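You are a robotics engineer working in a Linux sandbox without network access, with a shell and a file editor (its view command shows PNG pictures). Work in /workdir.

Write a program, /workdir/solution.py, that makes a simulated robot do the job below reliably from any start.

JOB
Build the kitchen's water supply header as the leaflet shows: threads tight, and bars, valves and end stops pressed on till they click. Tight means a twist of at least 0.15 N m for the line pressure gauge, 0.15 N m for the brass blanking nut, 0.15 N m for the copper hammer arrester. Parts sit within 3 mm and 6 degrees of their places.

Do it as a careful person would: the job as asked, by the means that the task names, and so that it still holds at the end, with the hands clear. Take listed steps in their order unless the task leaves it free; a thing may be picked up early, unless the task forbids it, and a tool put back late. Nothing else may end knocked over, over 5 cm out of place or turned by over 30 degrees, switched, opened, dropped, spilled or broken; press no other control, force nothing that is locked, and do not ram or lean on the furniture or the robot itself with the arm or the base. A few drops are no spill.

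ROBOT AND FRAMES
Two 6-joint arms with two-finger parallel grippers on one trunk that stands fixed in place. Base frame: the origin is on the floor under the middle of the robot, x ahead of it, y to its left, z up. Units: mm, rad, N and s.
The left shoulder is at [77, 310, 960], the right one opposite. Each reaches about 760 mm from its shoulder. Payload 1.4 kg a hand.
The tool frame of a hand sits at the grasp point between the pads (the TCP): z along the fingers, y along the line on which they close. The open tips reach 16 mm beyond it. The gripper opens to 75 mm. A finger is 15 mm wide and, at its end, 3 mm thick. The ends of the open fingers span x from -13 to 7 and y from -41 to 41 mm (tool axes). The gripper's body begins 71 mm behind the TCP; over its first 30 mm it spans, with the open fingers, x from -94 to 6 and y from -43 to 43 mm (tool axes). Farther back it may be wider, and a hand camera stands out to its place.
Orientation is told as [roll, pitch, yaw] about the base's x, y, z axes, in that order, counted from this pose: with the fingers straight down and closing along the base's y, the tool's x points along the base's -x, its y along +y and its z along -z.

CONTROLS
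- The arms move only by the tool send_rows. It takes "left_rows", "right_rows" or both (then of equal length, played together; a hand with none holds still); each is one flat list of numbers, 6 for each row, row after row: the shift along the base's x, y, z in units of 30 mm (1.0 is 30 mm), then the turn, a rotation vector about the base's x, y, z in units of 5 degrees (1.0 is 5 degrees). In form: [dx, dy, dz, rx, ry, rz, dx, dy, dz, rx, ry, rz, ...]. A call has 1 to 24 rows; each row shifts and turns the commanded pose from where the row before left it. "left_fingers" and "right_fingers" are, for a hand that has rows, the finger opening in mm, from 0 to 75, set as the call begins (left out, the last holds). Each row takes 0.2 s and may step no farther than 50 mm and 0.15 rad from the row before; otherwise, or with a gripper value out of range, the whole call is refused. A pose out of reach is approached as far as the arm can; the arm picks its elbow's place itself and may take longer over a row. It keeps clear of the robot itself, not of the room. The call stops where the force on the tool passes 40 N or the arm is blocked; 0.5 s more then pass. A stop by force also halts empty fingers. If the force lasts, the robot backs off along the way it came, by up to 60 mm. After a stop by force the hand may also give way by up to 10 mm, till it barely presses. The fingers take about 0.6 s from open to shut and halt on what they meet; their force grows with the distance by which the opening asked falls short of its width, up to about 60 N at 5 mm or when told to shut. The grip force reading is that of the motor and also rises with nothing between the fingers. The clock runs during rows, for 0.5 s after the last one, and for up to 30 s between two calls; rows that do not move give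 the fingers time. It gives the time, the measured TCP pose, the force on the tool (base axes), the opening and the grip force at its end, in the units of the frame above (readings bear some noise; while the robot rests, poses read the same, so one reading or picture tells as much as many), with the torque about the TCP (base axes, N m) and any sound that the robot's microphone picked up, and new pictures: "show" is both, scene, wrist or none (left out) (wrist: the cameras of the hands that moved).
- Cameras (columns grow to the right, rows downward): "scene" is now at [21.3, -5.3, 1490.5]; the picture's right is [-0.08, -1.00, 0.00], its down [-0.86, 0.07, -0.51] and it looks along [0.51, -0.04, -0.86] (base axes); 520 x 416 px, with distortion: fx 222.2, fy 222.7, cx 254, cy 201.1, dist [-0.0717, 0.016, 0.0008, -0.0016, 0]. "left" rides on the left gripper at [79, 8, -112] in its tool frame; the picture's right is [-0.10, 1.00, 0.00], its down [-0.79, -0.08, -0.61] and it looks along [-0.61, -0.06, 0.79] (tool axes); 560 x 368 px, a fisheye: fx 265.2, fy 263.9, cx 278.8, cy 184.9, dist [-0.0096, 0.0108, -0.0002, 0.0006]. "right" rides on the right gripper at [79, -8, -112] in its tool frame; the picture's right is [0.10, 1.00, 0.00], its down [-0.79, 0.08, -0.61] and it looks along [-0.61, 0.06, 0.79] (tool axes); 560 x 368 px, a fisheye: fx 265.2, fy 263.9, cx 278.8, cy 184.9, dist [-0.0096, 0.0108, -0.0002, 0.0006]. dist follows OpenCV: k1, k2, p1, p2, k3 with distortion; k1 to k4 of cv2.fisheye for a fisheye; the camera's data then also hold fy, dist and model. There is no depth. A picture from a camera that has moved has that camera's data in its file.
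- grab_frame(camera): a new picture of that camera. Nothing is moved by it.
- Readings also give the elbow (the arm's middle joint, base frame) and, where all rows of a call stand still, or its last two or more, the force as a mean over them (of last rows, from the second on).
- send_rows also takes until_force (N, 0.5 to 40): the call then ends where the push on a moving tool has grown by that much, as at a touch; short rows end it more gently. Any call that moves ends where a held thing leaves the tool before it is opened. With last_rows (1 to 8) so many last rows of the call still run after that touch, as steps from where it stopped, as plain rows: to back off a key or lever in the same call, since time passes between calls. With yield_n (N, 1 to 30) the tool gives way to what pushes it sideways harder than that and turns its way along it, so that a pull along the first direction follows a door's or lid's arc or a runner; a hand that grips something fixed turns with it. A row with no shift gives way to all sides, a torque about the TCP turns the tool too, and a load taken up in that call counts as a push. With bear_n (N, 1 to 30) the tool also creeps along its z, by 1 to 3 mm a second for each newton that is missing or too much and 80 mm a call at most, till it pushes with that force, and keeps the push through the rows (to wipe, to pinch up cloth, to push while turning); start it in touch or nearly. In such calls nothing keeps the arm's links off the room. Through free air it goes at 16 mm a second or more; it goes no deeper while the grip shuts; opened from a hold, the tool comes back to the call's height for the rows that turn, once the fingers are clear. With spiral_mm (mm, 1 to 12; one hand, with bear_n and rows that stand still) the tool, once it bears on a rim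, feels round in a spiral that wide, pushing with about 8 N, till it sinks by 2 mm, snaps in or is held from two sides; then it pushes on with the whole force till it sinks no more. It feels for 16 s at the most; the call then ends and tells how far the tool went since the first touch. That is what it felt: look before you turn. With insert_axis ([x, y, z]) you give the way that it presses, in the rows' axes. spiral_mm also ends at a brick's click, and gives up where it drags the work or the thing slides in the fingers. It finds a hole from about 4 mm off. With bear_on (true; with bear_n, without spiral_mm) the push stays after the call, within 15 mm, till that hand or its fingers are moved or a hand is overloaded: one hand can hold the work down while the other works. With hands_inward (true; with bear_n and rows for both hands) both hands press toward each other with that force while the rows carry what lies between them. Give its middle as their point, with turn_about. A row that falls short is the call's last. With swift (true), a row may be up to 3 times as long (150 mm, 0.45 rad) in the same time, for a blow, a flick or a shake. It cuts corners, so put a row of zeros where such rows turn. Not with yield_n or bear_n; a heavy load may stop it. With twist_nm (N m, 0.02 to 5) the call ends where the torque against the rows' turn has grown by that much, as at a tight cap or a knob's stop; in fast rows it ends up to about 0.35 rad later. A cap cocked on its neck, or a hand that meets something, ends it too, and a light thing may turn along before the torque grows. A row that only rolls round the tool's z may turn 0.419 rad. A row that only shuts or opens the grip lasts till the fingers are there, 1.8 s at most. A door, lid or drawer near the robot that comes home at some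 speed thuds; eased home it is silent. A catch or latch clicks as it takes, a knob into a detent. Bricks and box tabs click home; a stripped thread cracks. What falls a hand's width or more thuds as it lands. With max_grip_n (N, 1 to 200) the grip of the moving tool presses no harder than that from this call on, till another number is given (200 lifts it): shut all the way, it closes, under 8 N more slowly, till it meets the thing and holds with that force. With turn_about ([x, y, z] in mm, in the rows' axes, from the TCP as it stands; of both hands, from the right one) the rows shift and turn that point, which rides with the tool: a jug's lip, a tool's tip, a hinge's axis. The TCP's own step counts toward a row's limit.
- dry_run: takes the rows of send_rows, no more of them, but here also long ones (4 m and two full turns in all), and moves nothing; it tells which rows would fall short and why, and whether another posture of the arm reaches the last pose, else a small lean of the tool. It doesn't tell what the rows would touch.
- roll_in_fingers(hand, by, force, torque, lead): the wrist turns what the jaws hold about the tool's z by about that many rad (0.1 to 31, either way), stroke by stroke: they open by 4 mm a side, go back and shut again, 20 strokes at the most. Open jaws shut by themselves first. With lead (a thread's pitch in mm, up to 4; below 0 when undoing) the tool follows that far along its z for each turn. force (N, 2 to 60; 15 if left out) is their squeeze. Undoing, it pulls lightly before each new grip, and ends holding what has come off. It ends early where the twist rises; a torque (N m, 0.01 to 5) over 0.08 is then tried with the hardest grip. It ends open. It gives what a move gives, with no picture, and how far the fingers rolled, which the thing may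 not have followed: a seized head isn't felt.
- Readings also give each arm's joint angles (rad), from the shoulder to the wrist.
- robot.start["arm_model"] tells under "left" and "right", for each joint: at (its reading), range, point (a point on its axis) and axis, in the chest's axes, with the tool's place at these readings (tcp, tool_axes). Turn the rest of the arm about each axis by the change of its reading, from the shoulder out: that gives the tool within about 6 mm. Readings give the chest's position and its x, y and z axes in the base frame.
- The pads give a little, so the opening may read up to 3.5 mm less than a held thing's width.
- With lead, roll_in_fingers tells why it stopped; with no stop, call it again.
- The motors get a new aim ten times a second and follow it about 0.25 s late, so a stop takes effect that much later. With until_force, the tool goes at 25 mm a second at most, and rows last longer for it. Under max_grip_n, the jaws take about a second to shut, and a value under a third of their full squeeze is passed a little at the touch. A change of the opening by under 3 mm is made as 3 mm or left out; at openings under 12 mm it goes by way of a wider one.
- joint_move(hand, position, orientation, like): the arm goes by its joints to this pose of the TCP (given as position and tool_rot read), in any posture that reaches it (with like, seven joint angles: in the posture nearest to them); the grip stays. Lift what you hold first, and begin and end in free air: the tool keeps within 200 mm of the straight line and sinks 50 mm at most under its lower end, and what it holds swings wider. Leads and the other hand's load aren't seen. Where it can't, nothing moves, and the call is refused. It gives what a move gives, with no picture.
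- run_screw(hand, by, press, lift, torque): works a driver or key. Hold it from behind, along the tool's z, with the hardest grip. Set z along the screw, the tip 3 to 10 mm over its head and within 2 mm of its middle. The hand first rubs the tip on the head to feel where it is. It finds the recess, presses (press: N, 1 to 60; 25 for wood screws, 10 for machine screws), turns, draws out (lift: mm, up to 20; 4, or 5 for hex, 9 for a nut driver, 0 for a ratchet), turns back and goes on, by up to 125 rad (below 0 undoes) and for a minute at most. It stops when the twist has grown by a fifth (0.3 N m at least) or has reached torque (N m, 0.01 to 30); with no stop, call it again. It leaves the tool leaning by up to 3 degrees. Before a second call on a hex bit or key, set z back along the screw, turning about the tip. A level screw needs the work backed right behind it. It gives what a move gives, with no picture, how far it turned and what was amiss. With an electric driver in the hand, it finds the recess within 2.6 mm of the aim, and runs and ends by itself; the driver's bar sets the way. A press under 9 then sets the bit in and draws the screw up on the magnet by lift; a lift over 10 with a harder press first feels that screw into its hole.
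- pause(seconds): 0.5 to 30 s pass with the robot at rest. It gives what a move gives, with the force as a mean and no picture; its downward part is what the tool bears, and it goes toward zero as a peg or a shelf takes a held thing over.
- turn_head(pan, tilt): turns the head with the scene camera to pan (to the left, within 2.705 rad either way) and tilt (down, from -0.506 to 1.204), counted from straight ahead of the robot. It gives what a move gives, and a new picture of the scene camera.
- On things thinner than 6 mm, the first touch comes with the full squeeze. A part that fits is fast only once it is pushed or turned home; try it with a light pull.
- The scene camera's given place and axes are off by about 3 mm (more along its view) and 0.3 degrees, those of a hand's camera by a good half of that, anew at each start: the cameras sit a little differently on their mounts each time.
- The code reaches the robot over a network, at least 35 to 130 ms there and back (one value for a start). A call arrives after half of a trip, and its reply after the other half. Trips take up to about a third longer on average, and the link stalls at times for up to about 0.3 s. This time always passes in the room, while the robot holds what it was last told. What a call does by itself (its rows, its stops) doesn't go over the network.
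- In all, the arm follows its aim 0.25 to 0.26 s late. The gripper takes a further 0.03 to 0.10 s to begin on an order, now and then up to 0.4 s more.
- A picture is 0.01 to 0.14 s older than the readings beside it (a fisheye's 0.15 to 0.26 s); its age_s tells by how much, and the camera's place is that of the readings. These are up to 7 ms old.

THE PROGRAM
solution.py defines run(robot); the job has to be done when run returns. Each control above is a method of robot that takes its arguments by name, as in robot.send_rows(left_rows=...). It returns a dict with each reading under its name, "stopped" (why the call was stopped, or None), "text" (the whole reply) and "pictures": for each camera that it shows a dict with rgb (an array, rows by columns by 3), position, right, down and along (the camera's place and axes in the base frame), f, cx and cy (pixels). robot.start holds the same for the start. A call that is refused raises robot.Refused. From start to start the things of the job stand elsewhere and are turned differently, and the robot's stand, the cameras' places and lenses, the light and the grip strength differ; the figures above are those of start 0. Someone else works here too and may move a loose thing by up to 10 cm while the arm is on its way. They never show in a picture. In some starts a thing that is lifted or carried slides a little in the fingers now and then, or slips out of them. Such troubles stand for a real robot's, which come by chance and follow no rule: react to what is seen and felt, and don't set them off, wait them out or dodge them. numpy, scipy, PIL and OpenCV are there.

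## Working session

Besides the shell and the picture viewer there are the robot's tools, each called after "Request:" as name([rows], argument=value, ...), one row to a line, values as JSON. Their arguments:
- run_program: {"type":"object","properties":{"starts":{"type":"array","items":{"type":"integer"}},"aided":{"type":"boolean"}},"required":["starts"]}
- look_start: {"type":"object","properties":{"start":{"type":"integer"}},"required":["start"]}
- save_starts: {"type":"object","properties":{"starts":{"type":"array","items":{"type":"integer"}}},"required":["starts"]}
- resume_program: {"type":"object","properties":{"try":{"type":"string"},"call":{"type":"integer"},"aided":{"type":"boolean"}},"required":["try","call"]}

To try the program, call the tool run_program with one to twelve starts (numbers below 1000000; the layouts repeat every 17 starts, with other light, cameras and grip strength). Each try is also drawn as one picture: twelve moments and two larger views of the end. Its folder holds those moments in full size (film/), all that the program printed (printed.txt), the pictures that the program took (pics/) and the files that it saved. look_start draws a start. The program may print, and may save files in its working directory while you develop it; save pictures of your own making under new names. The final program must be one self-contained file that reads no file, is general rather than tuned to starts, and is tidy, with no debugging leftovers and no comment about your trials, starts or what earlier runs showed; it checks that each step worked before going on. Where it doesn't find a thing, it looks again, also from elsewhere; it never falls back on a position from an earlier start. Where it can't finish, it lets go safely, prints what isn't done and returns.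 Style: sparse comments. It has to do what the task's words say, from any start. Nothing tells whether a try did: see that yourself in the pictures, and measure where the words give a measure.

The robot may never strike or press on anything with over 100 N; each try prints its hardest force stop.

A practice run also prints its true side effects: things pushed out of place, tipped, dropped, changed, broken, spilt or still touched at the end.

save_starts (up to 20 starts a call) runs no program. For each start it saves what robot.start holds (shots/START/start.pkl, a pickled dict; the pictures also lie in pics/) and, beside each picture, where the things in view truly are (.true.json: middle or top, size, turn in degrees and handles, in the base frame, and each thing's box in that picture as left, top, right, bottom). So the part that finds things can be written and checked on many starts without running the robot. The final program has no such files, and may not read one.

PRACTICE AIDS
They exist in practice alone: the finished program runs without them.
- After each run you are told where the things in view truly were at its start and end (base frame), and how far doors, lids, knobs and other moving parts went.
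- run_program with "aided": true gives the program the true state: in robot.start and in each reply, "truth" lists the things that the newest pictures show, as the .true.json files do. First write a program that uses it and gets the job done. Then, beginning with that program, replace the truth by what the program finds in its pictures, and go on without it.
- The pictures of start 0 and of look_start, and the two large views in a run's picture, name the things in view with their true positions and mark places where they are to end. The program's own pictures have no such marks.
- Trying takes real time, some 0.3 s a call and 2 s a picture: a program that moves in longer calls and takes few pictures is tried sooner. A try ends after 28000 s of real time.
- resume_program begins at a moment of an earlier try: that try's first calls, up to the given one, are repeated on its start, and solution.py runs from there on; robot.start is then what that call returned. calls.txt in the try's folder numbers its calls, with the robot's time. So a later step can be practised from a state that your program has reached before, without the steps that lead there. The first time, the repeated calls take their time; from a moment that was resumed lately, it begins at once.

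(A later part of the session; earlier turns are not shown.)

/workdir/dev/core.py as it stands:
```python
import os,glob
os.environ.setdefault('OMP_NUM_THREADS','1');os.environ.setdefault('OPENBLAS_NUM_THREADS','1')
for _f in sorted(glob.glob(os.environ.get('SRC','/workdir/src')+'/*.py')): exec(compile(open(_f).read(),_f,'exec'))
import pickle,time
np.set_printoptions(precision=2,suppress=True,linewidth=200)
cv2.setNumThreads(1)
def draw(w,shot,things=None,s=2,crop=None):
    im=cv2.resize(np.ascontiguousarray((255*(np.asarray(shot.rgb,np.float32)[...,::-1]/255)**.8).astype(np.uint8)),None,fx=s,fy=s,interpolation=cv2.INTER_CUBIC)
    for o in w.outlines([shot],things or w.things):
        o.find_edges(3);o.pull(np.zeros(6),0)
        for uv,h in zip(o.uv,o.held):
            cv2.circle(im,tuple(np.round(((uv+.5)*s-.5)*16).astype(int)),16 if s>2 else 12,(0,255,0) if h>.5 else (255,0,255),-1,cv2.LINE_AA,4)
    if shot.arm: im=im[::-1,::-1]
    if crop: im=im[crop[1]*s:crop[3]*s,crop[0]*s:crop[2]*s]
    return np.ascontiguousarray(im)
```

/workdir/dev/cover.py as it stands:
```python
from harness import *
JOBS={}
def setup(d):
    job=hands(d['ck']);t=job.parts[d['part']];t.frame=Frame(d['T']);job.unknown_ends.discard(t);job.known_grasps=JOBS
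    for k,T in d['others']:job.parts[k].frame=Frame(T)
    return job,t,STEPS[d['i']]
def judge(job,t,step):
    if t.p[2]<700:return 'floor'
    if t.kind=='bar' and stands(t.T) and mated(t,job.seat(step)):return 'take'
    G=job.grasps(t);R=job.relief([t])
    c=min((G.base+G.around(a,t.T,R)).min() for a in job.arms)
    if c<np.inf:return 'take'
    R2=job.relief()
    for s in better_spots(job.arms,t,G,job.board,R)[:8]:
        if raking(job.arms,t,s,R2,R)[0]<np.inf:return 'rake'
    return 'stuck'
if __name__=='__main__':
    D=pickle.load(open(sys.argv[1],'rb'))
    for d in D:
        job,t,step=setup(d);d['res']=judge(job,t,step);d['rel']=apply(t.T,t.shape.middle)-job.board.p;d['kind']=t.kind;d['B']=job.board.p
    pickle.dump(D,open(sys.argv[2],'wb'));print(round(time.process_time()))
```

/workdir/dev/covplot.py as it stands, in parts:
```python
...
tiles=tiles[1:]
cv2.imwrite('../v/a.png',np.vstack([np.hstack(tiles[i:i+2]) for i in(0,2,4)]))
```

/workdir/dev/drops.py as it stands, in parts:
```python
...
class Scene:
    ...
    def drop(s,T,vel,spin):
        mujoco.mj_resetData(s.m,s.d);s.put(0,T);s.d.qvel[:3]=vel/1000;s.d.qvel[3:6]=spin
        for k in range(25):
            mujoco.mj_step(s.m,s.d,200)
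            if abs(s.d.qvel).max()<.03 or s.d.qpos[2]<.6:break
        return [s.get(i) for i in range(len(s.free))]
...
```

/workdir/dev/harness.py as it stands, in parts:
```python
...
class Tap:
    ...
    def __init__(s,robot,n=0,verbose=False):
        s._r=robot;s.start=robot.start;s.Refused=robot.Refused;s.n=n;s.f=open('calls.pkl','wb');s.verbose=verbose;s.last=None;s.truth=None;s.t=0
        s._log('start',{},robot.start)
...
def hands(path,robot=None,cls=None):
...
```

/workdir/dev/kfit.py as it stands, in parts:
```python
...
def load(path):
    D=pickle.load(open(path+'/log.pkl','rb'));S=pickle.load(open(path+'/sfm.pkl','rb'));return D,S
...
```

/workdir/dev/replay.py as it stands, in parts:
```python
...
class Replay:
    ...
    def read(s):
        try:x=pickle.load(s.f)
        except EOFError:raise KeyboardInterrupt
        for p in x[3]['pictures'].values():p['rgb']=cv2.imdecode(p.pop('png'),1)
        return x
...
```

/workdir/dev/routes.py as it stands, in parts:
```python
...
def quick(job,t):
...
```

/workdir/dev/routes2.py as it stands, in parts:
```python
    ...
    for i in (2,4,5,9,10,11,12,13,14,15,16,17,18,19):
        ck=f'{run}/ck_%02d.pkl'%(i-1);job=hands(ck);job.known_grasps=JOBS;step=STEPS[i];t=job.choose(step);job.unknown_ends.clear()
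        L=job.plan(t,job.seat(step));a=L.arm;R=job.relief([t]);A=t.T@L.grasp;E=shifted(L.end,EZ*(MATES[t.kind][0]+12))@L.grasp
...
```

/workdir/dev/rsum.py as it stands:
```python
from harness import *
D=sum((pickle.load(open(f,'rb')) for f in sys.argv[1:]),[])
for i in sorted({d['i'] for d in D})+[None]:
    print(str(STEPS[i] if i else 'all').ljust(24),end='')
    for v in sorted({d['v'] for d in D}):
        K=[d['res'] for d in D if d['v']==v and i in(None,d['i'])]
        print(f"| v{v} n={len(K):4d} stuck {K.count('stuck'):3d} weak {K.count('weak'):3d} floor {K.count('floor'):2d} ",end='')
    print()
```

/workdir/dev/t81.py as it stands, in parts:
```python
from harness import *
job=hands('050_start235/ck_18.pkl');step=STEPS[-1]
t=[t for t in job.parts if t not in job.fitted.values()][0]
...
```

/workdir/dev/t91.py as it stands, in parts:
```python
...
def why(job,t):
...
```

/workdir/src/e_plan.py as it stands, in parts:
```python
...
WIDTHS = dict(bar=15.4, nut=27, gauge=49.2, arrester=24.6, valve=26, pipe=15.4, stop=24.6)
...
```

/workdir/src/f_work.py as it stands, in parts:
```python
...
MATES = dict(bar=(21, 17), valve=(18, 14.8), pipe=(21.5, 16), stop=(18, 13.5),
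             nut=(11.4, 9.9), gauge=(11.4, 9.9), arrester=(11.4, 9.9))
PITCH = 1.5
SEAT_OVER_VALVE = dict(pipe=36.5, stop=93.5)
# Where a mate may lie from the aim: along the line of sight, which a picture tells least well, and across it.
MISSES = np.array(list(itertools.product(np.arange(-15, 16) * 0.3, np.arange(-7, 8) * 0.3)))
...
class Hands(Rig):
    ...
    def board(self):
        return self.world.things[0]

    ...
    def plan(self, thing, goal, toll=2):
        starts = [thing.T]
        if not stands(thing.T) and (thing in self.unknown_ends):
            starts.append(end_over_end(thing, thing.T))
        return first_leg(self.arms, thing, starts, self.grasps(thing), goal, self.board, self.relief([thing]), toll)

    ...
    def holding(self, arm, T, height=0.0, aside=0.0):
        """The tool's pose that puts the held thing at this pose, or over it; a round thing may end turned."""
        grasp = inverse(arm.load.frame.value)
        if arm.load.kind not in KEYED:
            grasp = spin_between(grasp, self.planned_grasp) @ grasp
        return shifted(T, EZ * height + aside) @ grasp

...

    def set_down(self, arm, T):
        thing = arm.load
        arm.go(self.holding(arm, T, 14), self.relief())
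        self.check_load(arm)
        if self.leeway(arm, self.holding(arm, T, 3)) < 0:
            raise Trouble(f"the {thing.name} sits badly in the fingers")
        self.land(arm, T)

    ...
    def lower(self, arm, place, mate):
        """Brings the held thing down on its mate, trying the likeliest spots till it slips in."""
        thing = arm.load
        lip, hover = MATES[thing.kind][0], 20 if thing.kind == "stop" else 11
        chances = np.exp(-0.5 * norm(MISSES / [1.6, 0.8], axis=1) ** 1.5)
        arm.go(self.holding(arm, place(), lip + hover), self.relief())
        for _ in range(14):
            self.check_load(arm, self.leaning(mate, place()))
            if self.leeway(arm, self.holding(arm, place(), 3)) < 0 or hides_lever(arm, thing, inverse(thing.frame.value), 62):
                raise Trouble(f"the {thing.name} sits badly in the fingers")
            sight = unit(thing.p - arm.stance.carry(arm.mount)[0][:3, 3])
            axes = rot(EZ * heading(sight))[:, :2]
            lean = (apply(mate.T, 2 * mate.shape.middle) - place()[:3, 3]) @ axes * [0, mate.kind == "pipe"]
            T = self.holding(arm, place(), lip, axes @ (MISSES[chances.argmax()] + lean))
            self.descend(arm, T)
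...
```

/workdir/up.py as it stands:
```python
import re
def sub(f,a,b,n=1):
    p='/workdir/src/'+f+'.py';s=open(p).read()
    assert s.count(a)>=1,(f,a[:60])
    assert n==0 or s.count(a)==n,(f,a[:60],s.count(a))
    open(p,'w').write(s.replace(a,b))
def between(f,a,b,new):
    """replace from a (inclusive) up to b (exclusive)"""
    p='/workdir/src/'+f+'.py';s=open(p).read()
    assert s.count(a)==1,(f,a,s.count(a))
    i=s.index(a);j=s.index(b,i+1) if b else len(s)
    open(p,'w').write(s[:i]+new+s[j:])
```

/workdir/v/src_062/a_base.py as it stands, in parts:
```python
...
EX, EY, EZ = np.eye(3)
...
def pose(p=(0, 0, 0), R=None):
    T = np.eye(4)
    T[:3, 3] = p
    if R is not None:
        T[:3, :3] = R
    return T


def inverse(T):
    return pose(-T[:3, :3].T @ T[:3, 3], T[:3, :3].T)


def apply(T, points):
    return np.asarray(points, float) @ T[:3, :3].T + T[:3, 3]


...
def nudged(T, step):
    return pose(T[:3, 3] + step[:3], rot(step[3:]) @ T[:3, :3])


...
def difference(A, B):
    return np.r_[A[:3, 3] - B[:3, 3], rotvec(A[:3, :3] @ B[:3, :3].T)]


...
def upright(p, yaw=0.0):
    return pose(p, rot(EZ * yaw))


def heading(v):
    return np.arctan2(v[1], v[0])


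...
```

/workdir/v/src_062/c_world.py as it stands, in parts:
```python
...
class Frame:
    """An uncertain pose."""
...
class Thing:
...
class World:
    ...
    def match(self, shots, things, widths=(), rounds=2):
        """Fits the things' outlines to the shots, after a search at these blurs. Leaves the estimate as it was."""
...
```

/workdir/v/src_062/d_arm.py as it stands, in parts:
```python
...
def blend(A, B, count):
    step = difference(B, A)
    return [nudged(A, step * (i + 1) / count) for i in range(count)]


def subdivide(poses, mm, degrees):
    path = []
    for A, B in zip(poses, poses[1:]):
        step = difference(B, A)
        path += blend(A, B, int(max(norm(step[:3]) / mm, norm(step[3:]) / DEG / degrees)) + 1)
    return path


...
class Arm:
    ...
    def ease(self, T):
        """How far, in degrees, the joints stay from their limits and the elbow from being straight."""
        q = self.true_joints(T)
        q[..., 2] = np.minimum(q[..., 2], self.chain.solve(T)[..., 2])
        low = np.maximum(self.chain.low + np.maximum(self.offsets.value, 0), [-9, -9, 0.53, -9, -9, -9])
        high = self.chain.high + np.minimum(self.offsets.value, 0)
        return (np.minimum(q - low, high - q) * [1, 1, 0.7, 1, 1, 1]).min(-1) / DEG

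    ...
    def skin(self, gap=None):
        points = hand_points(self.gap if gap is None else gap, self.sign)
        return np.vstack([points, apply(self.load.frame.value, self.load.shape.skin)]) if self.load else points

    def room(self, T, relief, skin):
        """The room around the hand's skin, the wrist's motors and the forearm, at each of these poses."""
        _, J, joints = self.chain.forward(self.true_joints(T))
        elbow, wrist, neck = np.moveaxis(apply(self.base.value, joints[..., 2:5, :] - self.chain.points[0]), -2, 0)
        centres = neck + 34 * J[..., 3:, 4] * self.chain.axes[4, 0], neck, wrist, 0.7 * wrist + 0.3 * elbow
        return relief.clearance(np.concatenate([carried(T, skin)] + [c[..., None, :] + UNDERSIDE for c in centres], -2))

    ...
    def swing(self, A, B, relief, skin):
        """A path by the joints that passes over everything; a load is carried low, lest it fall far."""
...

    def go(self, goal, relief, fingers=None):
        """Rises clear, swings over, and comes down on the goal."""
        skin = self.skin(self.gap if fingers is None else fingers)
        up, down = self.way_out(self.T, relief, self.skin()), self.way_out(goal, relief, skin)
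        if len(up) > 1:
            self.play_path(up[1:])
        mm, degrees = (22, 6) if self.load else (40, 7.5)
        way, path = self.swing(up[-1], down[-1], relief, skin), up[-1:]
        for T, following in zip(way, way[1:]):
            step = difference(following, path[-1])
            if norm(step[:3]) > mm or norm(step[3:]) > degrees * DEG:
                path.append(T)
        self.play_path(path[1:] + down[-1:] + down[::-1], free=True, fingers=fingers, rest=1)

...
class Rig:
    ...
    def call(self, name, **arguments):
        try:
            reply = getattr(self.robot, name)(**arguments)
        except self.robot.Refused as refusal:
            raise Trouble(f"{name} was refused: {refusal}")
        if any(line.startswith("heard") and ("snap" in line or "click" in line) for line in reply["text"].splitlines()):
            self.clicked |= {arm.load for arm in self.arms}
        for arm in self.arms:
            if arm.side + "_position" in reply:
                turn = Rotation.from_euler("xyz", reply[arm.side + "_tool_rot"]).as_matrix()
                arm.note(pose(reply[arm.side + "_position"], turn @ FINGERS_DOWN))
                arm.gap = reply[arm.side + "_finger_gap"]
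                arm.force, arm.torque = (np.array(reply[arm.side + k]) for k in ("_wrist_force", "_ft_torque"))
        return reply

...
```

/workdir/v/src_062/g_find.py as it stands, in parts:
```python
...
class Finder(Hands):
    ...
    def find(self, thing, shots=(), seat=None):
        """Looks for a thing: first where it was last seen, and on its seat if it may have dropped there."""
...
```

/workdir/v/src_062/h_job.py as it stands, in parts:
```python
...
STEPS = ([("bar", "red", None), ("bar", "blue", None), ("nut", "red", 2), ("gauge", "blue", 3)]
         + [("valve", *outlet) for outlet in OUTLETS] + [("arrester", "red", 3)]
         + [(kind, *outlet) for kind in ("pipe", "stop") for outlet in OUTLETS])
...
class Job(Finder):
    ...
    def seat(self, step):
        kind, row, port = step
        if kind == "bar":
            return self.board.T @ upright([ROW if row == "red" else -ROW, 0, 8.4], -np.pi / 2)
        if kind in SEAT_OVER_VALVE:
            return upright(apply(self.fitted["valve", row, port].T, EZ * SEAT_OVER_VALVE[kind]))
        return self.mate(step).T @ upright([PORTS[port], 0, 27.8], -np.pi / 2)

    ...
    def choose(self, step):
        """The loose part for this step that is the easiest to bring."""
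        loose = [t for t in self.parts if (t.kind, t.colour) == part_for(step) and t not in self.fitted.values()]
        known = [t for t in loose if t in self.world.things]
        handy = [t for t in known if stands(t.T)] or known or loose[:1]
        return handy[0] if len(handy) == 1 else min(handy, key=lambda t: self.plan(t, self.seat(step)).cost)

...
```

```bash
cd /workdir; cat > /tmp/e2.py <<'EOF'
from up import *
sub('d_arm','''    def go(self, goal, relief, fingers=None):
''','''    def go(self, goal, relief, fingers=None, via=()):
''')
sub('d_arm','''        way, path = self.swing(up[-1], down[-1], relief, skin), up[-1:]
''','''        stations, path = [up[-1], *via, down[-1]], up[-1:]
        way = [T for A, B in zip(stations, stations[1:]) for T in self.swing(A, B, relief, skin)]
''')
sub('f_work','''PITCH = 1.5
''','''PITCH = 1.5
FRONT, SIDE = -90, 180
''')
sub('f_work','''    def set_down(self, arm, T):
        thing = arm.load
        arm.go(self.holding(arm, T, 14), self.relief())
''','''    def bring(self, arm, T, height):
        """Carries the held thing to hover over a pose. It goes round by the board's front, since the hand can't
        reach what falls between the bars or behind them; only the near end of the rear bar is made for at once."""
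        thing, relief, goal, via = arm.load, self.relief(), self.holding(arm, T, height), []
        start, end, shoulder = thing.p - self.board.p, T[:3, 3] - self.board.p, arm.chain.points[0]
        by_front = (end[0] < 0 or start[1] * end[1] < 0) if abs(start[1]) > SIDE else start[0] < FRONT
        if by_front and thing.kind != "bar":
            for point in (point for point in (start, end) if point[0] > FRONT):
                spot = self.board.p + [FRONT, np.clip(point[1], -SIDE, SIDE), 0]
                turn = heading(spot - shoulder) - heading(T[:3, 3] - shoulder)
                poses = np.array([upright(spot + EZ * z, turn) @ pose(-T[:3, 3] - EZ * height) @ goal for z in range(0, 250, 5)])
                via += list(poses[(arm.room(poses, relief, arm.skin()) >= 16) & (arm.ease(poses) > 3)][:1])
        arm.go(goal, relief, via=via)

    def set_down(self, arm, T):
        thing = arm.load
        self.bring(arm, T, 14)
''')
sub('f_work','''        arm.go(self.holding(arm, place(), lip + hover), self.relief())
''','''        self.bring(arm, place(), lip + hover)
''')
EOF
PYTHONPATH=. python3 /tmp/e2.py; cd dev; cat > t93.py <<'EOF'
from cover import *
# all ordinary carries with the new route: rows, least room and ease, with the arm's lag
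import collections
tiles=[]
for run in sys.argv[1:]:
    out=[];im=None
    for i in range(2,20):
        job=hands(f'{run}/ck_%02d.pkl'%(i-1));job.known_grasps=JOBS;step=STEPS[i];t=job.choose(step)
        L=job.plan(t,job.seat(step));a=L.arm;A=t.T@L.grasp;P=[]
        Arm.T=property(lambda s:A);Arm.play_path=lambda s,p,*_,**k:P.extend(p)
        job.world.things.remove(t);h=Thing(t.kind,t.colour,t.shape,Frame(inverse(L.grasp)));h.__class__=type('H',(Thing,),dict(T=t.T));a.load=h;a.gap=WIDTHS[t.kind];job.planned_grasp=L.grasp
        job.bring(a,L.end,MATES[t.kind][0]+(20 if t.kind=='stop' else 11) if L.final else 14)
        R=job.relief();F=subdivide([A]+P,1e9,1e9) and [T for X,Y in zip([A]+P,P) for T in blend(X,Y,4)];cur=A;lag=[]
        for T in F:cur=nudged(cur,difference(T,cur)*(1-np.exp(-.05/.2)));lag.append(cur)
        lag=np.array(lag);pos=(lag@h.frame.value)[:,:3,3];mid=(norm((pos-pos[0])[:,:2],axis=1)>25)&(norm((pos-L.end[:3,3])[:,:2],axis=1)>25)
        out.append(f'{t.kind[:2]}:{len(P)}/{a.room(lag[mid],R,a.skin()).min():.0f}/{a.ease(lag).min():.0f}')
        if im is None:im=cv2.resize(cv2.cvtColor(np.clip((R.layers[...,0]-735)*1.5,0,255).astype(np.uint8),8),None,fx=2,fy=2,interpolation=0)
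        for p in pos:cv2.circle(im,tuple(map(int,(p[:2]-R.CORNER)[::-1])),1,tuple(map(int,cv2.applyColorMap(np.uint8([[np.clip((p[2]-750)*1.4,0,255)]]),2)[0,0])),-1)
    print(run,*out);tiles.append(im[150:560,380:1230][::-1,::-1])
cv2.imwrite('../v/a.png',np.vstack([np.hstack(tiles[i:i+2]) for i in(0,2)]))
EOF
python3 t93.py 044_start186 046_start211 046_start214 050_start235 050_start227 050_start225 046_start212 050_start217 050_start230 050_start226 044_start187 044_start188 046_start215 050_start233
```

```text
044_start186 nu:53/11/6 ga:42/10/21 va:42/11/12 va:51/10/20 va:35/10/16 va:38/14/25 va:55/13/15 ar:38/11/6 pi:33/10/17 pi:44/10/19 pi:27/14/21 pi:26/10/23 pi:36/11/20 st:22/10/22 st:16/12/23 st:20/13/20 st:30/11/24 st:20/9/22
046_start211 nu:21/10/16 ga:37/15/18 va:50/16/31 va:36/11/22 va:38/10/17 va:42/10/18 va:36/12/17 ar:37/13/7 pi:32/10/18 pi:35/12/8 pi:27/10/22 pi:29/10/18 pi:34/10/22 st:18/10/22 st:21/10/21 st:19/10/22 st:24/11/20 st:22/10/27
046_start214 nu:48/10/21 ga:19/14/26 va:54/13/34 va:41/12/19 va:37/11/13 va:40/11/20 va:38/10/19 ar:38/12/13 pi:34/10/25 pi:47/10/15 pi:30/10/19 pi:30/12/24 pi:36/11/26 st:19/10/18 st:19/16/18 st:22/12/18 st:29/10/25 st:23/10/28
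050_start235 nu:47/10/9 ga:17/15/18 va:33/12/23 va:53/-36/-62 va:53/12/13 va:31/10/17 va:35/10/15 ar:39/10/8 pi:31/11/18 pi:45/10/5 pi:25/10/21 pi:24/14/17 pi:34/10/16 st:19/10/20 st:20/11/21 st:24/10/22 st:30/11/20 st:33/11/13
050_start227 nu:20/10/26 ga:22/11/23 va:56/11/6 va:37/13/35 va:34/10/14 va:39/11/17 va:54/12/7 ar:23/15/24 pi:31/10/19 pi:45/10/10 pi:26/10/24 pi:23/12/18 pi:34/10/26 st:29/12/16 st:19/13/24 st:25/10/24 st:28/10/20 st:22/16/23
050_start225 nu:23/10/15 ga:36/12/29 va:57/10/18 va:66/-93/-85 va:33/13/21 va:43/13/26 va:57/12/10 ar:24/13/27 pi:30/10/23 pi:46/10/20 pi:26/11/20 pi:22/14/22 pi:33/12/19 st:21/12/19 st:19/10/23 st:28/10/19 st:24/13/26 st:23/10/22
046_start212 nu:19/12/16 ga:36/14/18 va:48/14/31 va:36/14/21 va:54/13/17 va:31/10/17 va:37/11/14 ar:38/10/7 pi:31/10/16 pi:41/10/7 pi:25/10/20 pi:28/13/24 pi:34/10/20 st:19/11/21 st:18/10/20 st:30/13/20 st:25/10/21 st:23/10/26
050_start217 nu:44/13/17 ga:17/14/23 va:55/11/11 va:23/10/34 va:50/10/20 va:30/11/20 va:54/10/6 ar:37/10/9 pi:30/10/22 pi:48/10/14 pi:27/10/18 pi:30/12/23 pi:34/10/18 st:18/11/21 st:16/10/24 st:19/10/24 st:26/11/22 st:24/10/24
050_start230 nu:21/10/17 ga:35/13/20 va:24/12/39 va:33/14/26 va:48/11/19 va:31/10/15 va:34/14/19 ar:37/12/8 pi:30/12/18 pi:35/11/7 pi:26/10/18 pi:24/11/22 pi:35/10/18 st:19/12/21 st:18/10/21 st:20/10/22 st:24/10/19 st:28/10/12
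050_start226 nu:46/10/22 ga:21/14/27 va:53/11/17 va:57/-297/-91 va:54/10/13 va:36/11/19 va:32/11/21 ar:39/10/14 pi:35/12/25 pi:36/9/15 pi:28/11/25 pi:34/10/19 pi:35/10/17 st:19/12/20 st:19/13/17 st:28/10/21 st:25/10/19 st:23/10/23
044_start187 nu:48/10/7 ga:19/14/27 va:52/14/17 va:34/16/31 va:33/10/16 va:44/10/25 va:56/10/14 ar:40/11/8 pi:30/10/26 pi:46/11/19 pi:25/11/20 pi:26/13/23 pi:33/11/19 st:22/15/23 st:20/13/23 st:26/12/21 st:30/11/25 st:26/10/22
044_start188 nu:22/10/18 ga:32/12/20 va:54/10/16 va:43/12/7 va:47/10/22 va:27/10/31 va:53/10/16 ar:39/13/8 pi:30/10/24 pi:52/10/17 pi:24/12/21 pi:26/12/24 pi:33/10/20 st:20/12/20 st:20/10/19 st:21/10/18 st:27/15/23 st:27/13/20
046_start215 nu:39/10/14 ga:20/12/23 va:29/16/29 va:38/14/10 va:38/10/14 va:42/12/18 va:36/12/18 ar:23/11/22 pi:35/10/23 pi:27/13/27 pi:31/12/20 pi:26/14/18 pi:38/10/17 st:23/10/20 st:19/11/17 st:22/10/18 st:25/10/19 st:21/10/23
050_start233 nu:40/11/11 ga:21/11/20 va:37/14/19 va:31/13/30 va:32/10/20 va:43/13/23 va:33/10/26 ar:23/13/24 pi:30/10/18 pi:45/10/10 pi:25/10/23 pi:24/14/18 pi:31/10/23 st:28/15/16 st:21/10/19 st:26/11/22 st:26/10/20 st:22/11/23
```

View /workdir/v/a.png

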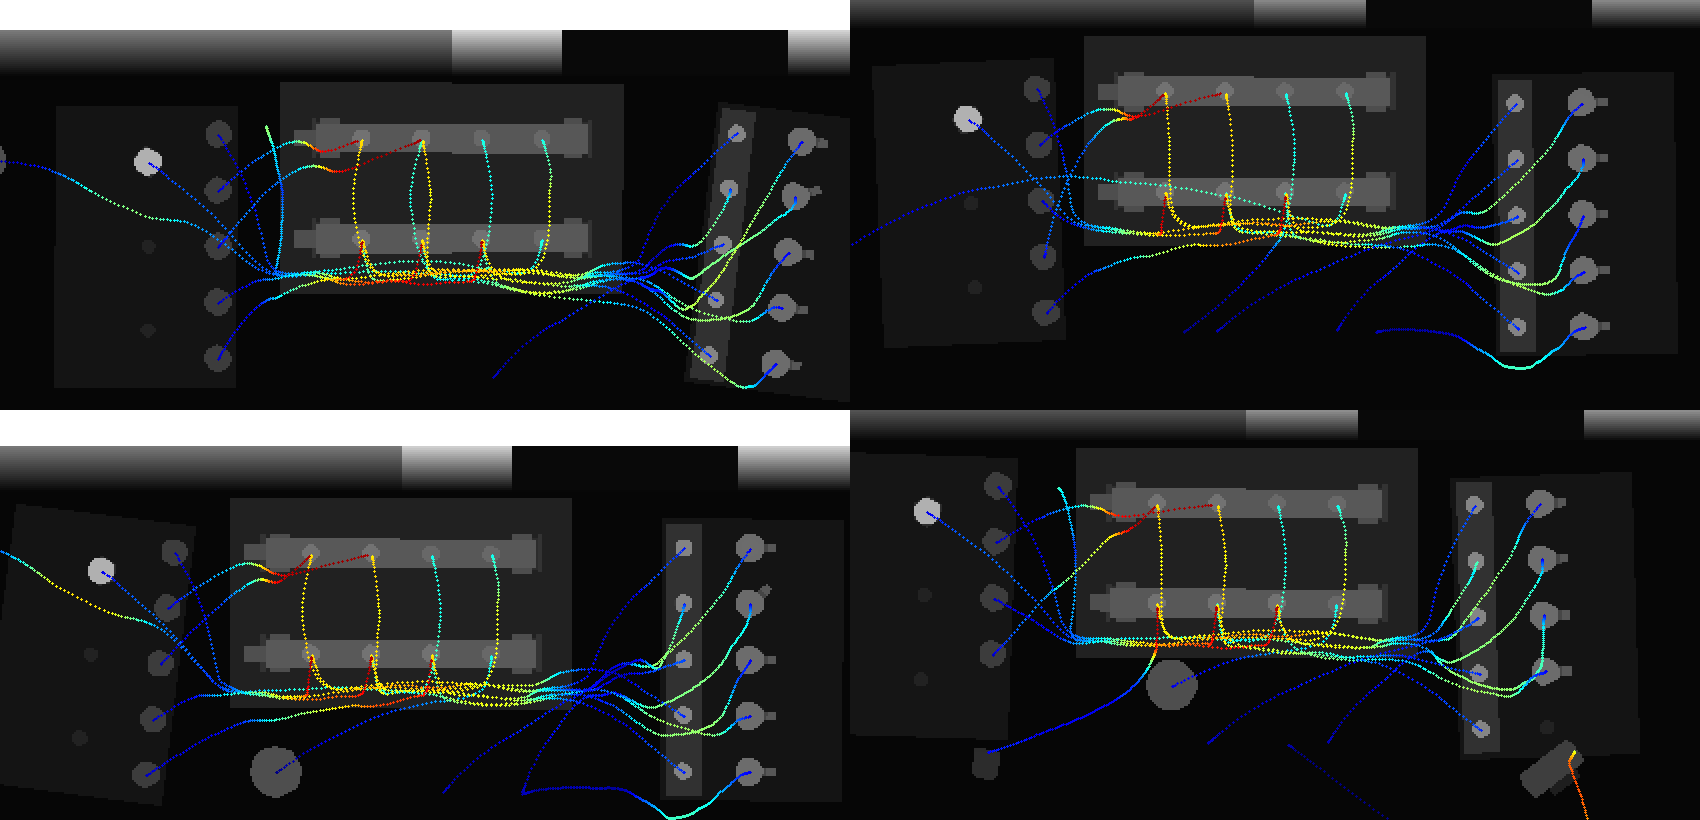

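```bash
cd /workdir/dev; sed -i 's/a=L.arm;A=t.T@L.grasp;P=\[\]/a=L.arm;t.frame=Frame(L.start);A=t.T@L.grasp;P=[]/' t93.py; python3 t93.py 050_start235 050_start225 050_start226 050_start233 | cut -c1-110
cat > routes3.py <<'EOF'
from routes import *
import core
rng=np.random.default_rng(int(sys.argv[1]));out=[];realT=Arm.T
for run in sys.argv[3:]:
    for i in (2,3,4,6,9,10,11,12,13,14,15,16,17,18,19):
        ck=f'{run}/ck_%02d.pkl'%(i-1);job=hands(ck);job.known_grasps=JOBS;step=STEPS[i];t=job.choose(step);job.unknown_ends.clear()
        L=job.plan(t,job.seat(step));a=L.arm;A=t.T@L.grasp;T0=t.T
        S=Scene(job,[t],roll=rng.choice([.0001,.0002,.0004]));job.world.things.remove(t)
        for variant in (90,105,120):
            core.FRONT=-variant;P=[]
            Arm.T=property(lambda s:A);Arm.play_path=lambda s,p,*_,**k:P.extend(p)
            h=Thing(t.kind,t.colour,t.shape,Frame(inverse(L.grasp)));h.__class__=type('H',(Thing,),dict(T=T0));a.load=h;a.gap=WIDTHS[t.kind];job.planned_grasp=L.grasp
            job.bring(a,L.end,MATES[t.kind][0]+(20 if t.kind=='stop' else 11) if L.final else 14);a.load=None
            path=[T@inverse(L.grasp) for T in [A]+P]
            for k in range(rng.integers(1,3),len(path)-1,2):
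                T=path[k];vel=(path[k+1]-path[k-1])[:3,3]*2.5
                t.frame=Frame(S.drop(nudged(T,np.r_[0,0,0,rng.normal(size=3)*.08]),vel,rng.normal(size=3)*1.5)[0])
                out.append(dict(ck=ck,i=i,v=variant,part=job.parts.index(t),T=t.T,frm=T,others=[],res=quick(job,t),rel=apply(t.T,t.shape.middle)-job.board.p,kind=t.kind,B=job.board.p))
    print(run,job.board.p,len(out),round(time.process_time()),flush=True)
    pickle.dump(out,open(sys.argv[2],'wb'))
EOF
(timeout 500 python3 routes3.py 5 /tmp/ro5.pkl 044_start186 046_start211 046_start214 050_start227 050_start225 > /tmp/o1.txt 2>&1 &) ; timeout 500 python3 routes3.py 6 /tmp/ro6.pkl 046_start212 050_start217 050_start230 050_start226 050_start235; while pgrep -f routes3.py >/dev/null; do sleep 2; done; tail -1 /tmp/o1.txt; python3 rsum.py /tmp/ro5.pkl /tmp/ro6.pkl
```

```text
050_start235 nu:47/10/9 ga:17/15/18 va:33/12/23 va:44/16/17 va:53/12/13 va:31/10/17 va:35/10/15 ar:39/10/8 pi:
050_start225 nu:23/10/15 ga:36/12/29 va:57/10/18 va:41/16/23 va:33/13/21 va:43/13/26 va:57/12/10 ar:24/13/27 p
050_start226 nu:46/10/22 ga:21/14/27 va:53/11/17 va:50/10/11 va:54/10/13 va:36/11/19 va:32/11/21 ar:39/10/14 p
050_start233 nu:40/11/11 ga:21/11/20 va:37/14/19 va:31/13/30 va:32/10/20 va:43/13/23 va:33/10/26 ar:23/13/24 p
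046_start212 [591.76  48.92 757.17] 719 78
050_start217 [540.4   47.17 757.27] 1453 163
050_start230 [589.85  50.92 757.23] 2109 236
050_start226 [538.5  101.91 757.19] 2871 326
050_start235 [586.17  52.57 757.21] 3593 408
050_start225 [542.35 -45.9  757.41] 3512 401
('nut', 'red', 2)       | v90 n= 165 stuck   4 weak   1 floor  0 | v105 n= 174 stuck   3 weak   7 floor  0 | v120 n= 174 stuck   6 weak   4 floor  0 
('gauge', 'blue', 3)    | v90 n= 135 stuck   1 weak   2 floor  7 | v105 n= 145 stuck   1 weak   2 floor  9 | v120 n= 148 stuck   0 weak   3 floor  9 
('valve', 'red', 1)     | v90 n= 233 stuck   0 weak   5 floor 34 | v105 n= 235 stuck   2 weak   4 floor 36 | v120 n= 234 stuck   4 weak   2 floor 33 
('valve', 'blue', 1)    | v90 n= 214 stuck   0 weak   2 floor  0 | v105 n= 220 stuck   1 weak   3 floor  1 | v120 n= 226 stuck   0 weak   4 floor  7 
('arrester', 'red', 3)  | v90 n= 170 stuck   5 weak   5 floor  1 | v105 n= 185 stuck   5 weak   5 floor  0 | v120 n= 192 stuck   9 weak   4 floor  0 
('pipe', 'red', 1)      | v90 n= 154 stuck  12 weak   8 floor 19 | v105 n= 171 stuck  13 weak   9 floor 22 | v120 n= 168 stuck  15 weak   5 floor 15 
('pipe', 'red', 0)      | v90 n= 206 stuck   8 weak  11 floor 12 | v105 n= 239 stuck   7 weak  14 floor 14 | v120 n= 238 stuck   9 weak   6 floor  8 
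('pipe', 'blue', 1)     | v90 n= 127 stuck   4 weak   3 floor 10 | v105 n= 143 stuck   2 weak   2 floor 12 | v120 n= 153 stuck   0 weak   1 floor 21 
('pipe', 'blue', 2)     | v90 n= 127 stuck   2 weak   0 floor  9 | v105 n= 143 stuck   1 weak   2 floor  3 | v120 n= 143 stuck   3 weak   2 floor 13 
('pipe', 'blue', 0)     | v90 n= 167 stuck   4 weak   8 floor  9 | v105 n= 189 stuck   2 weak   2 floor 10 | v120 n= 186 stuck   3 weak   2 floor  7 
('stop', 'red', 1)      | v90 n=  97 stuck  23 weak   7 floor  1 | v105 n=  96 stuck  19 weak   6 floor  0 | v120 n=  96 stuck  20 weak   6 floor  0 
('stop', 'red', 0)      | v90 n=  88 stuck   8 weak   6 floor  0 | v105 n=  88 stuck   6 weak   3 floor  0 | v120 n=  89 stuck  11 weak   5 floor  0 
('stop', 'blue', 1)     | v90 n= 112 stuck   0 weak   2 floor  8 | v105 n= 123 stuck   4 weak   0 floor  5 | v120 n= 138 stuck   1 weak   0 floor  6 
('stop', 'blue', 2)     | v90 n= 127 stuck   3 weak   0 floor  5 | v105 n= 138 stuck   4 weak   0 floor  7 | v120 n= 146 stuck   2 weak   0 floor  7 
('stop', 'blue', 0)     | v90 n= 116 stuck   4 weak   1 floor  2 | v105 n= 121 stuck   2 weak   0 floor  3 | v120 n= 126 stuck   2 weak   0 floor  4 
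all                     | v90 n=2238 stuck  78 weak  61 floor 117 | v105 n=2410 stuck  72 weak  59 floor 122 | v120 n=2457 stuck  85 weak  44 floor 130 
```

```bash
cd /workdir/dev; cat > t94.py <<'EOF'
from harness import *
import re
seen=set()
for f in sorted(glob.glob('../runs/0[3-6]*/log.txt')):
    L=open(f).read().split('\n');ev=[]
    for i,l in enumerate(L):
        m=re.match(r"!! #(\d+) .*left the tool",l)
        if m:
            ex=[x for x in L[i:i+60] if 'examine' in x or 'LEG' in x];k=[j for j,x in enumerate(ex) if 'LEG' in x]
            ev.append((int(m[1]),'left' if 'left hand' in l else 'right',ex[k[0]-1] if k and k[0] else '?'))
    if not ev:continue
    fh=open(f.replace('log.txt','calls.pkl'),'rb') if os.path.exists(f.replace('log.txt','calls.pkl')) else None
    for n,side,ex in ev:
        p=None
        while fh:
            try:k,name,kw,d=pickle.load(fh)
            except Exception:break
            if k==n:p=np.round(d[side+'_position']);break
        print(f[8:20],n,side,p,ex[ex.find('examine')+8:][:70])
EOF
python3 t94.py
```

```text
030_start111 455 left None red valve [479.8 -74.1 769.4] [-0.9  0.  -0.3] 6 67 88 0
030_start22/ 498 right None blue valve [ 497.6 -275.7  762.5] [-0.1  1.  -0. ] 7 68 94 0
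035_start141 763 left [559. 178. 955.] stop [645.2 308.  748.7] [ 0. -1.  0.] 7 71 51 33
036_start154 916 left [569. 190. 818.] stop [517.7 197.9 768. ] [ 0.  0. -1.] 7 68 51 36
036_start155 453 right [ 436. -238.  888.] blue valve [ 429.6 -243.6  748.5] [-0. -0.  1.] 7 70 80 0
036_start159 103 right [ 508. -445.  878.] blue bar [ 540.1 -435.6  747.8] [-0.  -0.1  1. ] 15 65 112 0
036_start163 838 left [586. 198. 863.] stop [602.7 231.5 751.6] [-1.   0.1  0. ] 7 70 45 26
036_start163 856 left [476. 294. 791.] stop [481.8 290.6 749.3] [-0.  0.  1.] 7 71 53 17
039_start180 402 left [434. -18. 900.] red valve [303.1 -87.1 751.2] [ 0.9  0.3 -0. ] 5 68 97 0
039_start180 482 left [592.  85. 887.] 
039_start181 60 left [500. 416. 832.] red bar [521.4 421.6 749.8] [0. 0. 1.] 12 74 215 0
039_start181 672 right [635. -32. 909.] arrester [637.1  69.3 757.2] [-0. -0.  1.] 5 62 19 0
044_start189 266 right [426.  82. 842.] 
046_start213 91 right [ 547. -348.  820.] blue bar [ 524.6 -339.5  761. ] [-0.1  0.   1. ] 1 65 169 0 False
046_start213 465 left [450. -91. 847.] red valve [448.3 -99.5 739.1] [-0.  0.  1.] 6 71 82 0 False
046_start213 525 left [491. -14. 879.] red valve [439.9  13.  751.7] [-0.1  1.  -0. ] 5 69 86 0 False
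046_start213 732 left [605. 333. 876.] 
049_start213 732 left [620. 302. 871.] arrester [606.4 341.4 749.7] [0. 0. 1.] 2 74 82 0 False
050_start227 877 left [511. 202. 798.] stop [482.5 219.7 739.6] [-0.  0.  1.] 7 68 52 9 False
050_start230 334 left [474. 434. 824.] gauge [456.7 473.5 739. ] [0. 0. 1.] 26 75 49 0 False
050_start230 550 right [ 477. -204.  893.] blue valve [ 481.  -312.7  759.9] [0.5 0.8 0.2] 7 64 80 0 False
```

```bash
cd /workdir/dev; cat > t95.py <<'EOF'
from harness import *
D=[d for f in('/tmp/ro5.pkl','/tmp/ro6.pkl') for d in pickle.load(open(f,'rb')) if d['res']=='stuck']
D+=[d for f in('/tmp/cv1.pkl','/tmp/cv2.pkl') for d in pickle.load(open(f,'rb')) if d['res']=='stuck' and d['kind'] in('bar','valve','nut','gauge','arrester')]
pickle.dump(D[::2],open('/tmp/st1.pkl','wb'));pickle.dump(D[1::2],open('/tmp/st2.pkl','wb'));print(len(D))
EOF
python3 t95.py; (timeout 570 python3 cover.py /tmp/st1.pkl /tmp/sv1.pkl > /tmp/o1.txt 2>&1 &) ; timeout 570 python3 cover.py /tmp/st2.pkl /tmp/sv2.pkl;while pgrep -f cover.py >/dev/null; do sleep 2; done; python3 covplot.py /tmp/sv1.pkl /tmp/sv2.pkl
```

```text
310
258
bar {'stuck': 9, 'take': 1}
nut {'stuck': 17, 'take': 7}
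gauge {'stuck': 1, 'rake': 1, 'take': 1}
valve {'stuck': 11, 'rake': 2, 'take': 13}
arrester {'stuck': 40, 'rake': 2, 'take': 11}
pipe {'stuck': 76, 'rake': 9}
stop {'stuck': 99, 'rake': 10}
{'stuck': 253, 'rake': 24, 'take': 33}
```

View /workdir/v/a.png

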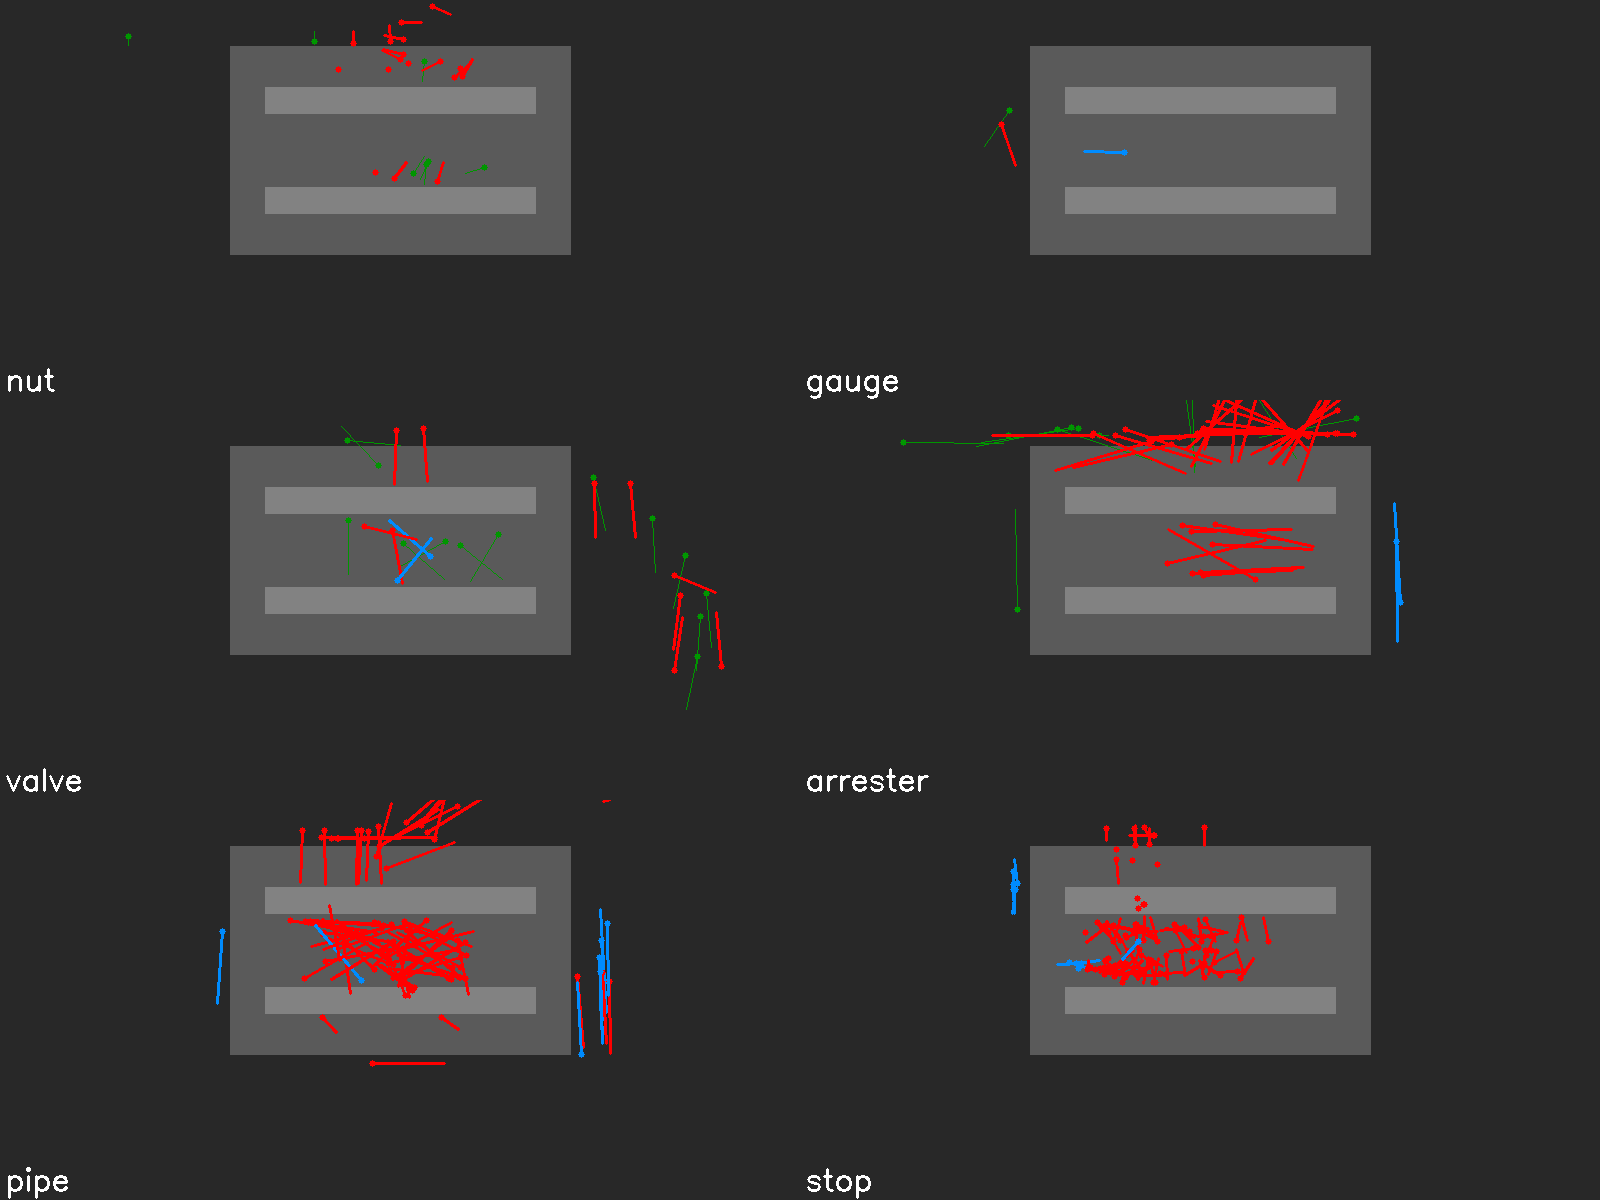

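```bash
cd /workdir/dev; cat > t96.py <<'EOF'
from t91 import *
D=[d for f in('/tmp/sv1.pkl','/tmp/sv2.pkl') for d in pickle.load(open(f,'rb')) if d['res']=='stuck' and (d['kind'] in('bar','gauge') or d['kind']=='valve' and d['rel'][1]<-170)]
for d in D:
    job,t,step=setup(d);pr(d['ck'][4:],t.name,d['rel'],'z',t.T[:3,2],'x',t.T[:3,0]);why(job,t)
EOF
python3 t96.py | cut -c1-170; tail -3 ../runs/062_start523/calls.txt; tail -3 ../runs/062_start520/calls.txt
cd ..; sed "s#050_start235/ck_18#050_start217/ck_18#" runs/057_start422/solution.py > solution.py
```

```text
start227/ck_03.pkl red valve [ -34.  -294.9   21.7] z [0.3 0.8 0.5] x [ 0.4 -0.6  0.6]
   left 26.0 1 room 0.0 ease 4.4 (-24, 61, -57) at [-0. -0. 56.] limit [-4.  16.5 16. ] [ -20.  -259.5   21.2] 0.0
   right 26.0 0.6 room -9.8 ease 49.3 (56, 34, -17) at [-0. -0. 56.] limit [-15.  -16.5   3. ] [ -16.  -270.7   56.5] -9.8
   right 26.0 1 room 2.0 ease 28.1 (-6, 38, -56) at [-0.   0.  53.6] limit [  7.  -16.5 -27. ] [ -57.5 -253.1   61.8] 2.0
start217/ck_03.pkl red valve [ -72.5 -277.2    9.3] z [ 1.  -0.1  0. ] x [-0.1 -0.6  0.8]
   right 58.0 0.6 room -6.9 ease 8.8 (-97, 14) at [ 0. -0. 29.] limit [-33. -43. -15.] [-118.1 -293.8   42.9] -6.9
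   right 58.0 1 room -6.9 ease 8.8 (-97, 14) at [ 0. -0. 29.] limit [-33. -43. -15.] [-118.1 -293.8   42.9] -6.9
start225/ck_00.pkl blue bar [-19.4 -70.1  21.9] z [ 0.6  0.2 -0.8] x [ 0.3 -1.  -0. ]
start217/ck_stock.pkl red bar [-63.5 212.8  23.7] z [ 0.6  0.3 -0.8] x [ 0.5 -0.8  0.1]
start217/ck_00.pkl blue bar [-123.5 -327.1   47.3] z [ 0.1  0.7 -0.7] x [ 0.7 -0.6 -0.4]
start225/ck_02.pkl gauge [  4.6 191.3   5.8] z [0.9 0.3 0.2] x [-0.   0.5 -0.9]
   left 49.2 0.6 room -3.1 ease 16.5 (22, 32, 17) at [ 0.  0. 43.] limit [  7.  -31.1  16. ] [ 28.7 169.   -3. ] -3.1
   left 49.2 1 room -3.1 ease 16.5 (22, 32, 17) at [ 0.  0. 43.] limit [  7.  -31.1  16. ] [ 28.7 169.   -3. ] -3.1
   right 49.2 0.6 room -4.0 ease 12.5 (22, 47, 17) at [ 3.8 -0.7 45.3] limit [  7.  -32.6  10. ] [ 28.7 167.6  -3.9] -4.0
   right 49.2 1 room -4.0 ease 12.5 (22, 47, 17) at [ 3.8 -0.7 45.3] limit [  7.  -32.6  10. ] [ 28.7 167.6  -3.9] -4.0
start217/ck_03.pkl red valve [ -93.8 -278.4    6.7] z [-1.   0.1  0.1] x [-0.2 -0.8 -0.6]
   right 26.0 0.6 room -7.9 ease 45.2 (-8, 9, -4) at [-0.  0. 29.] limit [  7. -27. -15.] [-106.3 -296.7   41.9] -7.9
   right 26.0 1 room -7.9 ease 45.2 (-8, 9, -4) at [-0.  0. 29.] limit [  7. -27. -15.] [-106.3 -296.7   41.9] -7.9
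   right 58.0 0.6 room -9.7 ease 37.1 (81, 16, 6) at [-7.1  0.6 29. ] limit [-33.   32.5 -15. ] [-115.5 -239.6   57.2] -9.7
   right 58.0 1 room -9.7 ease 37.1 (81, 16, 6) at [-7.1  0.6 29. ] limit [-33.   32.5 -15. ] [-115.5 -239.6   57.2] -9.7
start226/ck_03.pkl red valve [ -89.6 -319.2    3. ] z [-1.  -0.1  0. ] x [ 0.1 -1.  -0.2]
   right 58.0 0.6 room -4.6 ease 30.7 (95, 23) at [ 0. -0. 29.] limit [-45.   32.5 -27. ] [-124.6 -290.4   62.2] -4.6
   right 58.0 1 room -4.6 ease 30.7 (95, 23) at [ 0. -0. 29.] limit [-45.   32.5 -27. ] [-124.6 -290.4   62.2] -4.6
start186/ck_00.pkl blue bar [ -46.6 -185.2   39.2] z [ 0.7  0.4 -0.6] x [ 0.7 -0.7  0.2]
start225/ck_00.pkl blue bar [ -39.  -167.1   15.7] z [-0.2 -0.9 -0.4] x [ 1.  -0.2 -0.1]
   right 15.4 0.6 room -6.4 ease 2.4 (85, 60, 23) at [-30.   0.  41.] limit [  94.4  -18.4 -107.6] [ -65.5 -333.   -14.9] -6.4
   right 15.4 1 room -6.4 ease 2.4 (85, 60, 23) at [-30.   0.  41.] limit [  94.4  -18.4 -107.6] [ -65.5 -333.   -14.9] -6.4
start225/ck_07.pkl blue valve [  39.9 -195.1   -0.1] z [ 1.   0.  -0.1] x [ 0.  -0.9  0.5]
   right 26.0 0.6 room -3.4 ease 40.8 (1, 26) at [-0.  0.  2.] limit [ 7.  19.5 16. ] [   7.4 -170.9   -3.4] -3.4
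   right 26.0 1 room -3.4 ease 40.8 (1, 26) at [-0.  0.  2.] limit [ 7.  19.5 16. ] [   7.4 -170.9   -3.4] -3.4
start227/ck_07.pkl blue valve [  39.3 -232.7   -0.8] z [1.  0.1 0. ] x [ 0.1 -0.7  0.7]
   right 26.0 0.6 room -6.3 ease 15.9 (5, 23, -34) at [ 0. -0.  2.] limit [  7.  -19.5  16. ] [   8.5 -248.6    4.1] -6.3
   right 26.0 1 room -2.5 ease 26.6 (5, 30, -44) at [0. 0. 2.] limit [ 7.  19.5 16. ] [   6.2 -219.1  -20.5] -2.5
start187/ck_stock.pkl red bar [-26.2 210.6  20.2] z [-0. -0. -1.] x [ 0.9 -0.5 -0. ]
start217/ck_stock.pkl red bar [-44.7 234.   13.7] z [-0.5 -0.6 -0.7] x [ 0.8 -0.6  0. ]
   left 15.4 0.6 room -11.4 ease 11.8 (-123, -27, -6) at [-30.   0.  41.] limit [-15.  -11.2   3. ] [-88.1 224.3   6.6] -11.4
   left 15.4 1 room -11.4 ease 11.8 (-123, -27, -6) at [-30.   0.  41.] limit [-15.  -11.2   3. ] [-88.1 224.3   6.6] -11.4
start217/ck_00.pkl blue bar [-127.2 -343.7   38. ] z [-0.3  0.2 -0.9] x [ 0.7 -0.7 -0.4]
start230/ck_stock.pkl red bar [ 24.2 239.1  10.4] z [ 0.7  0.7 -0. ] x [ 0.7 -0.7  0. ]
913 1567.0 s send_rows
914 1567.1 s grab_frame
915 1579.5 s send_rows
642 1138.5 s send_rows
643 1138.6 s grab_frame
644 1155.3 s send_rows
```

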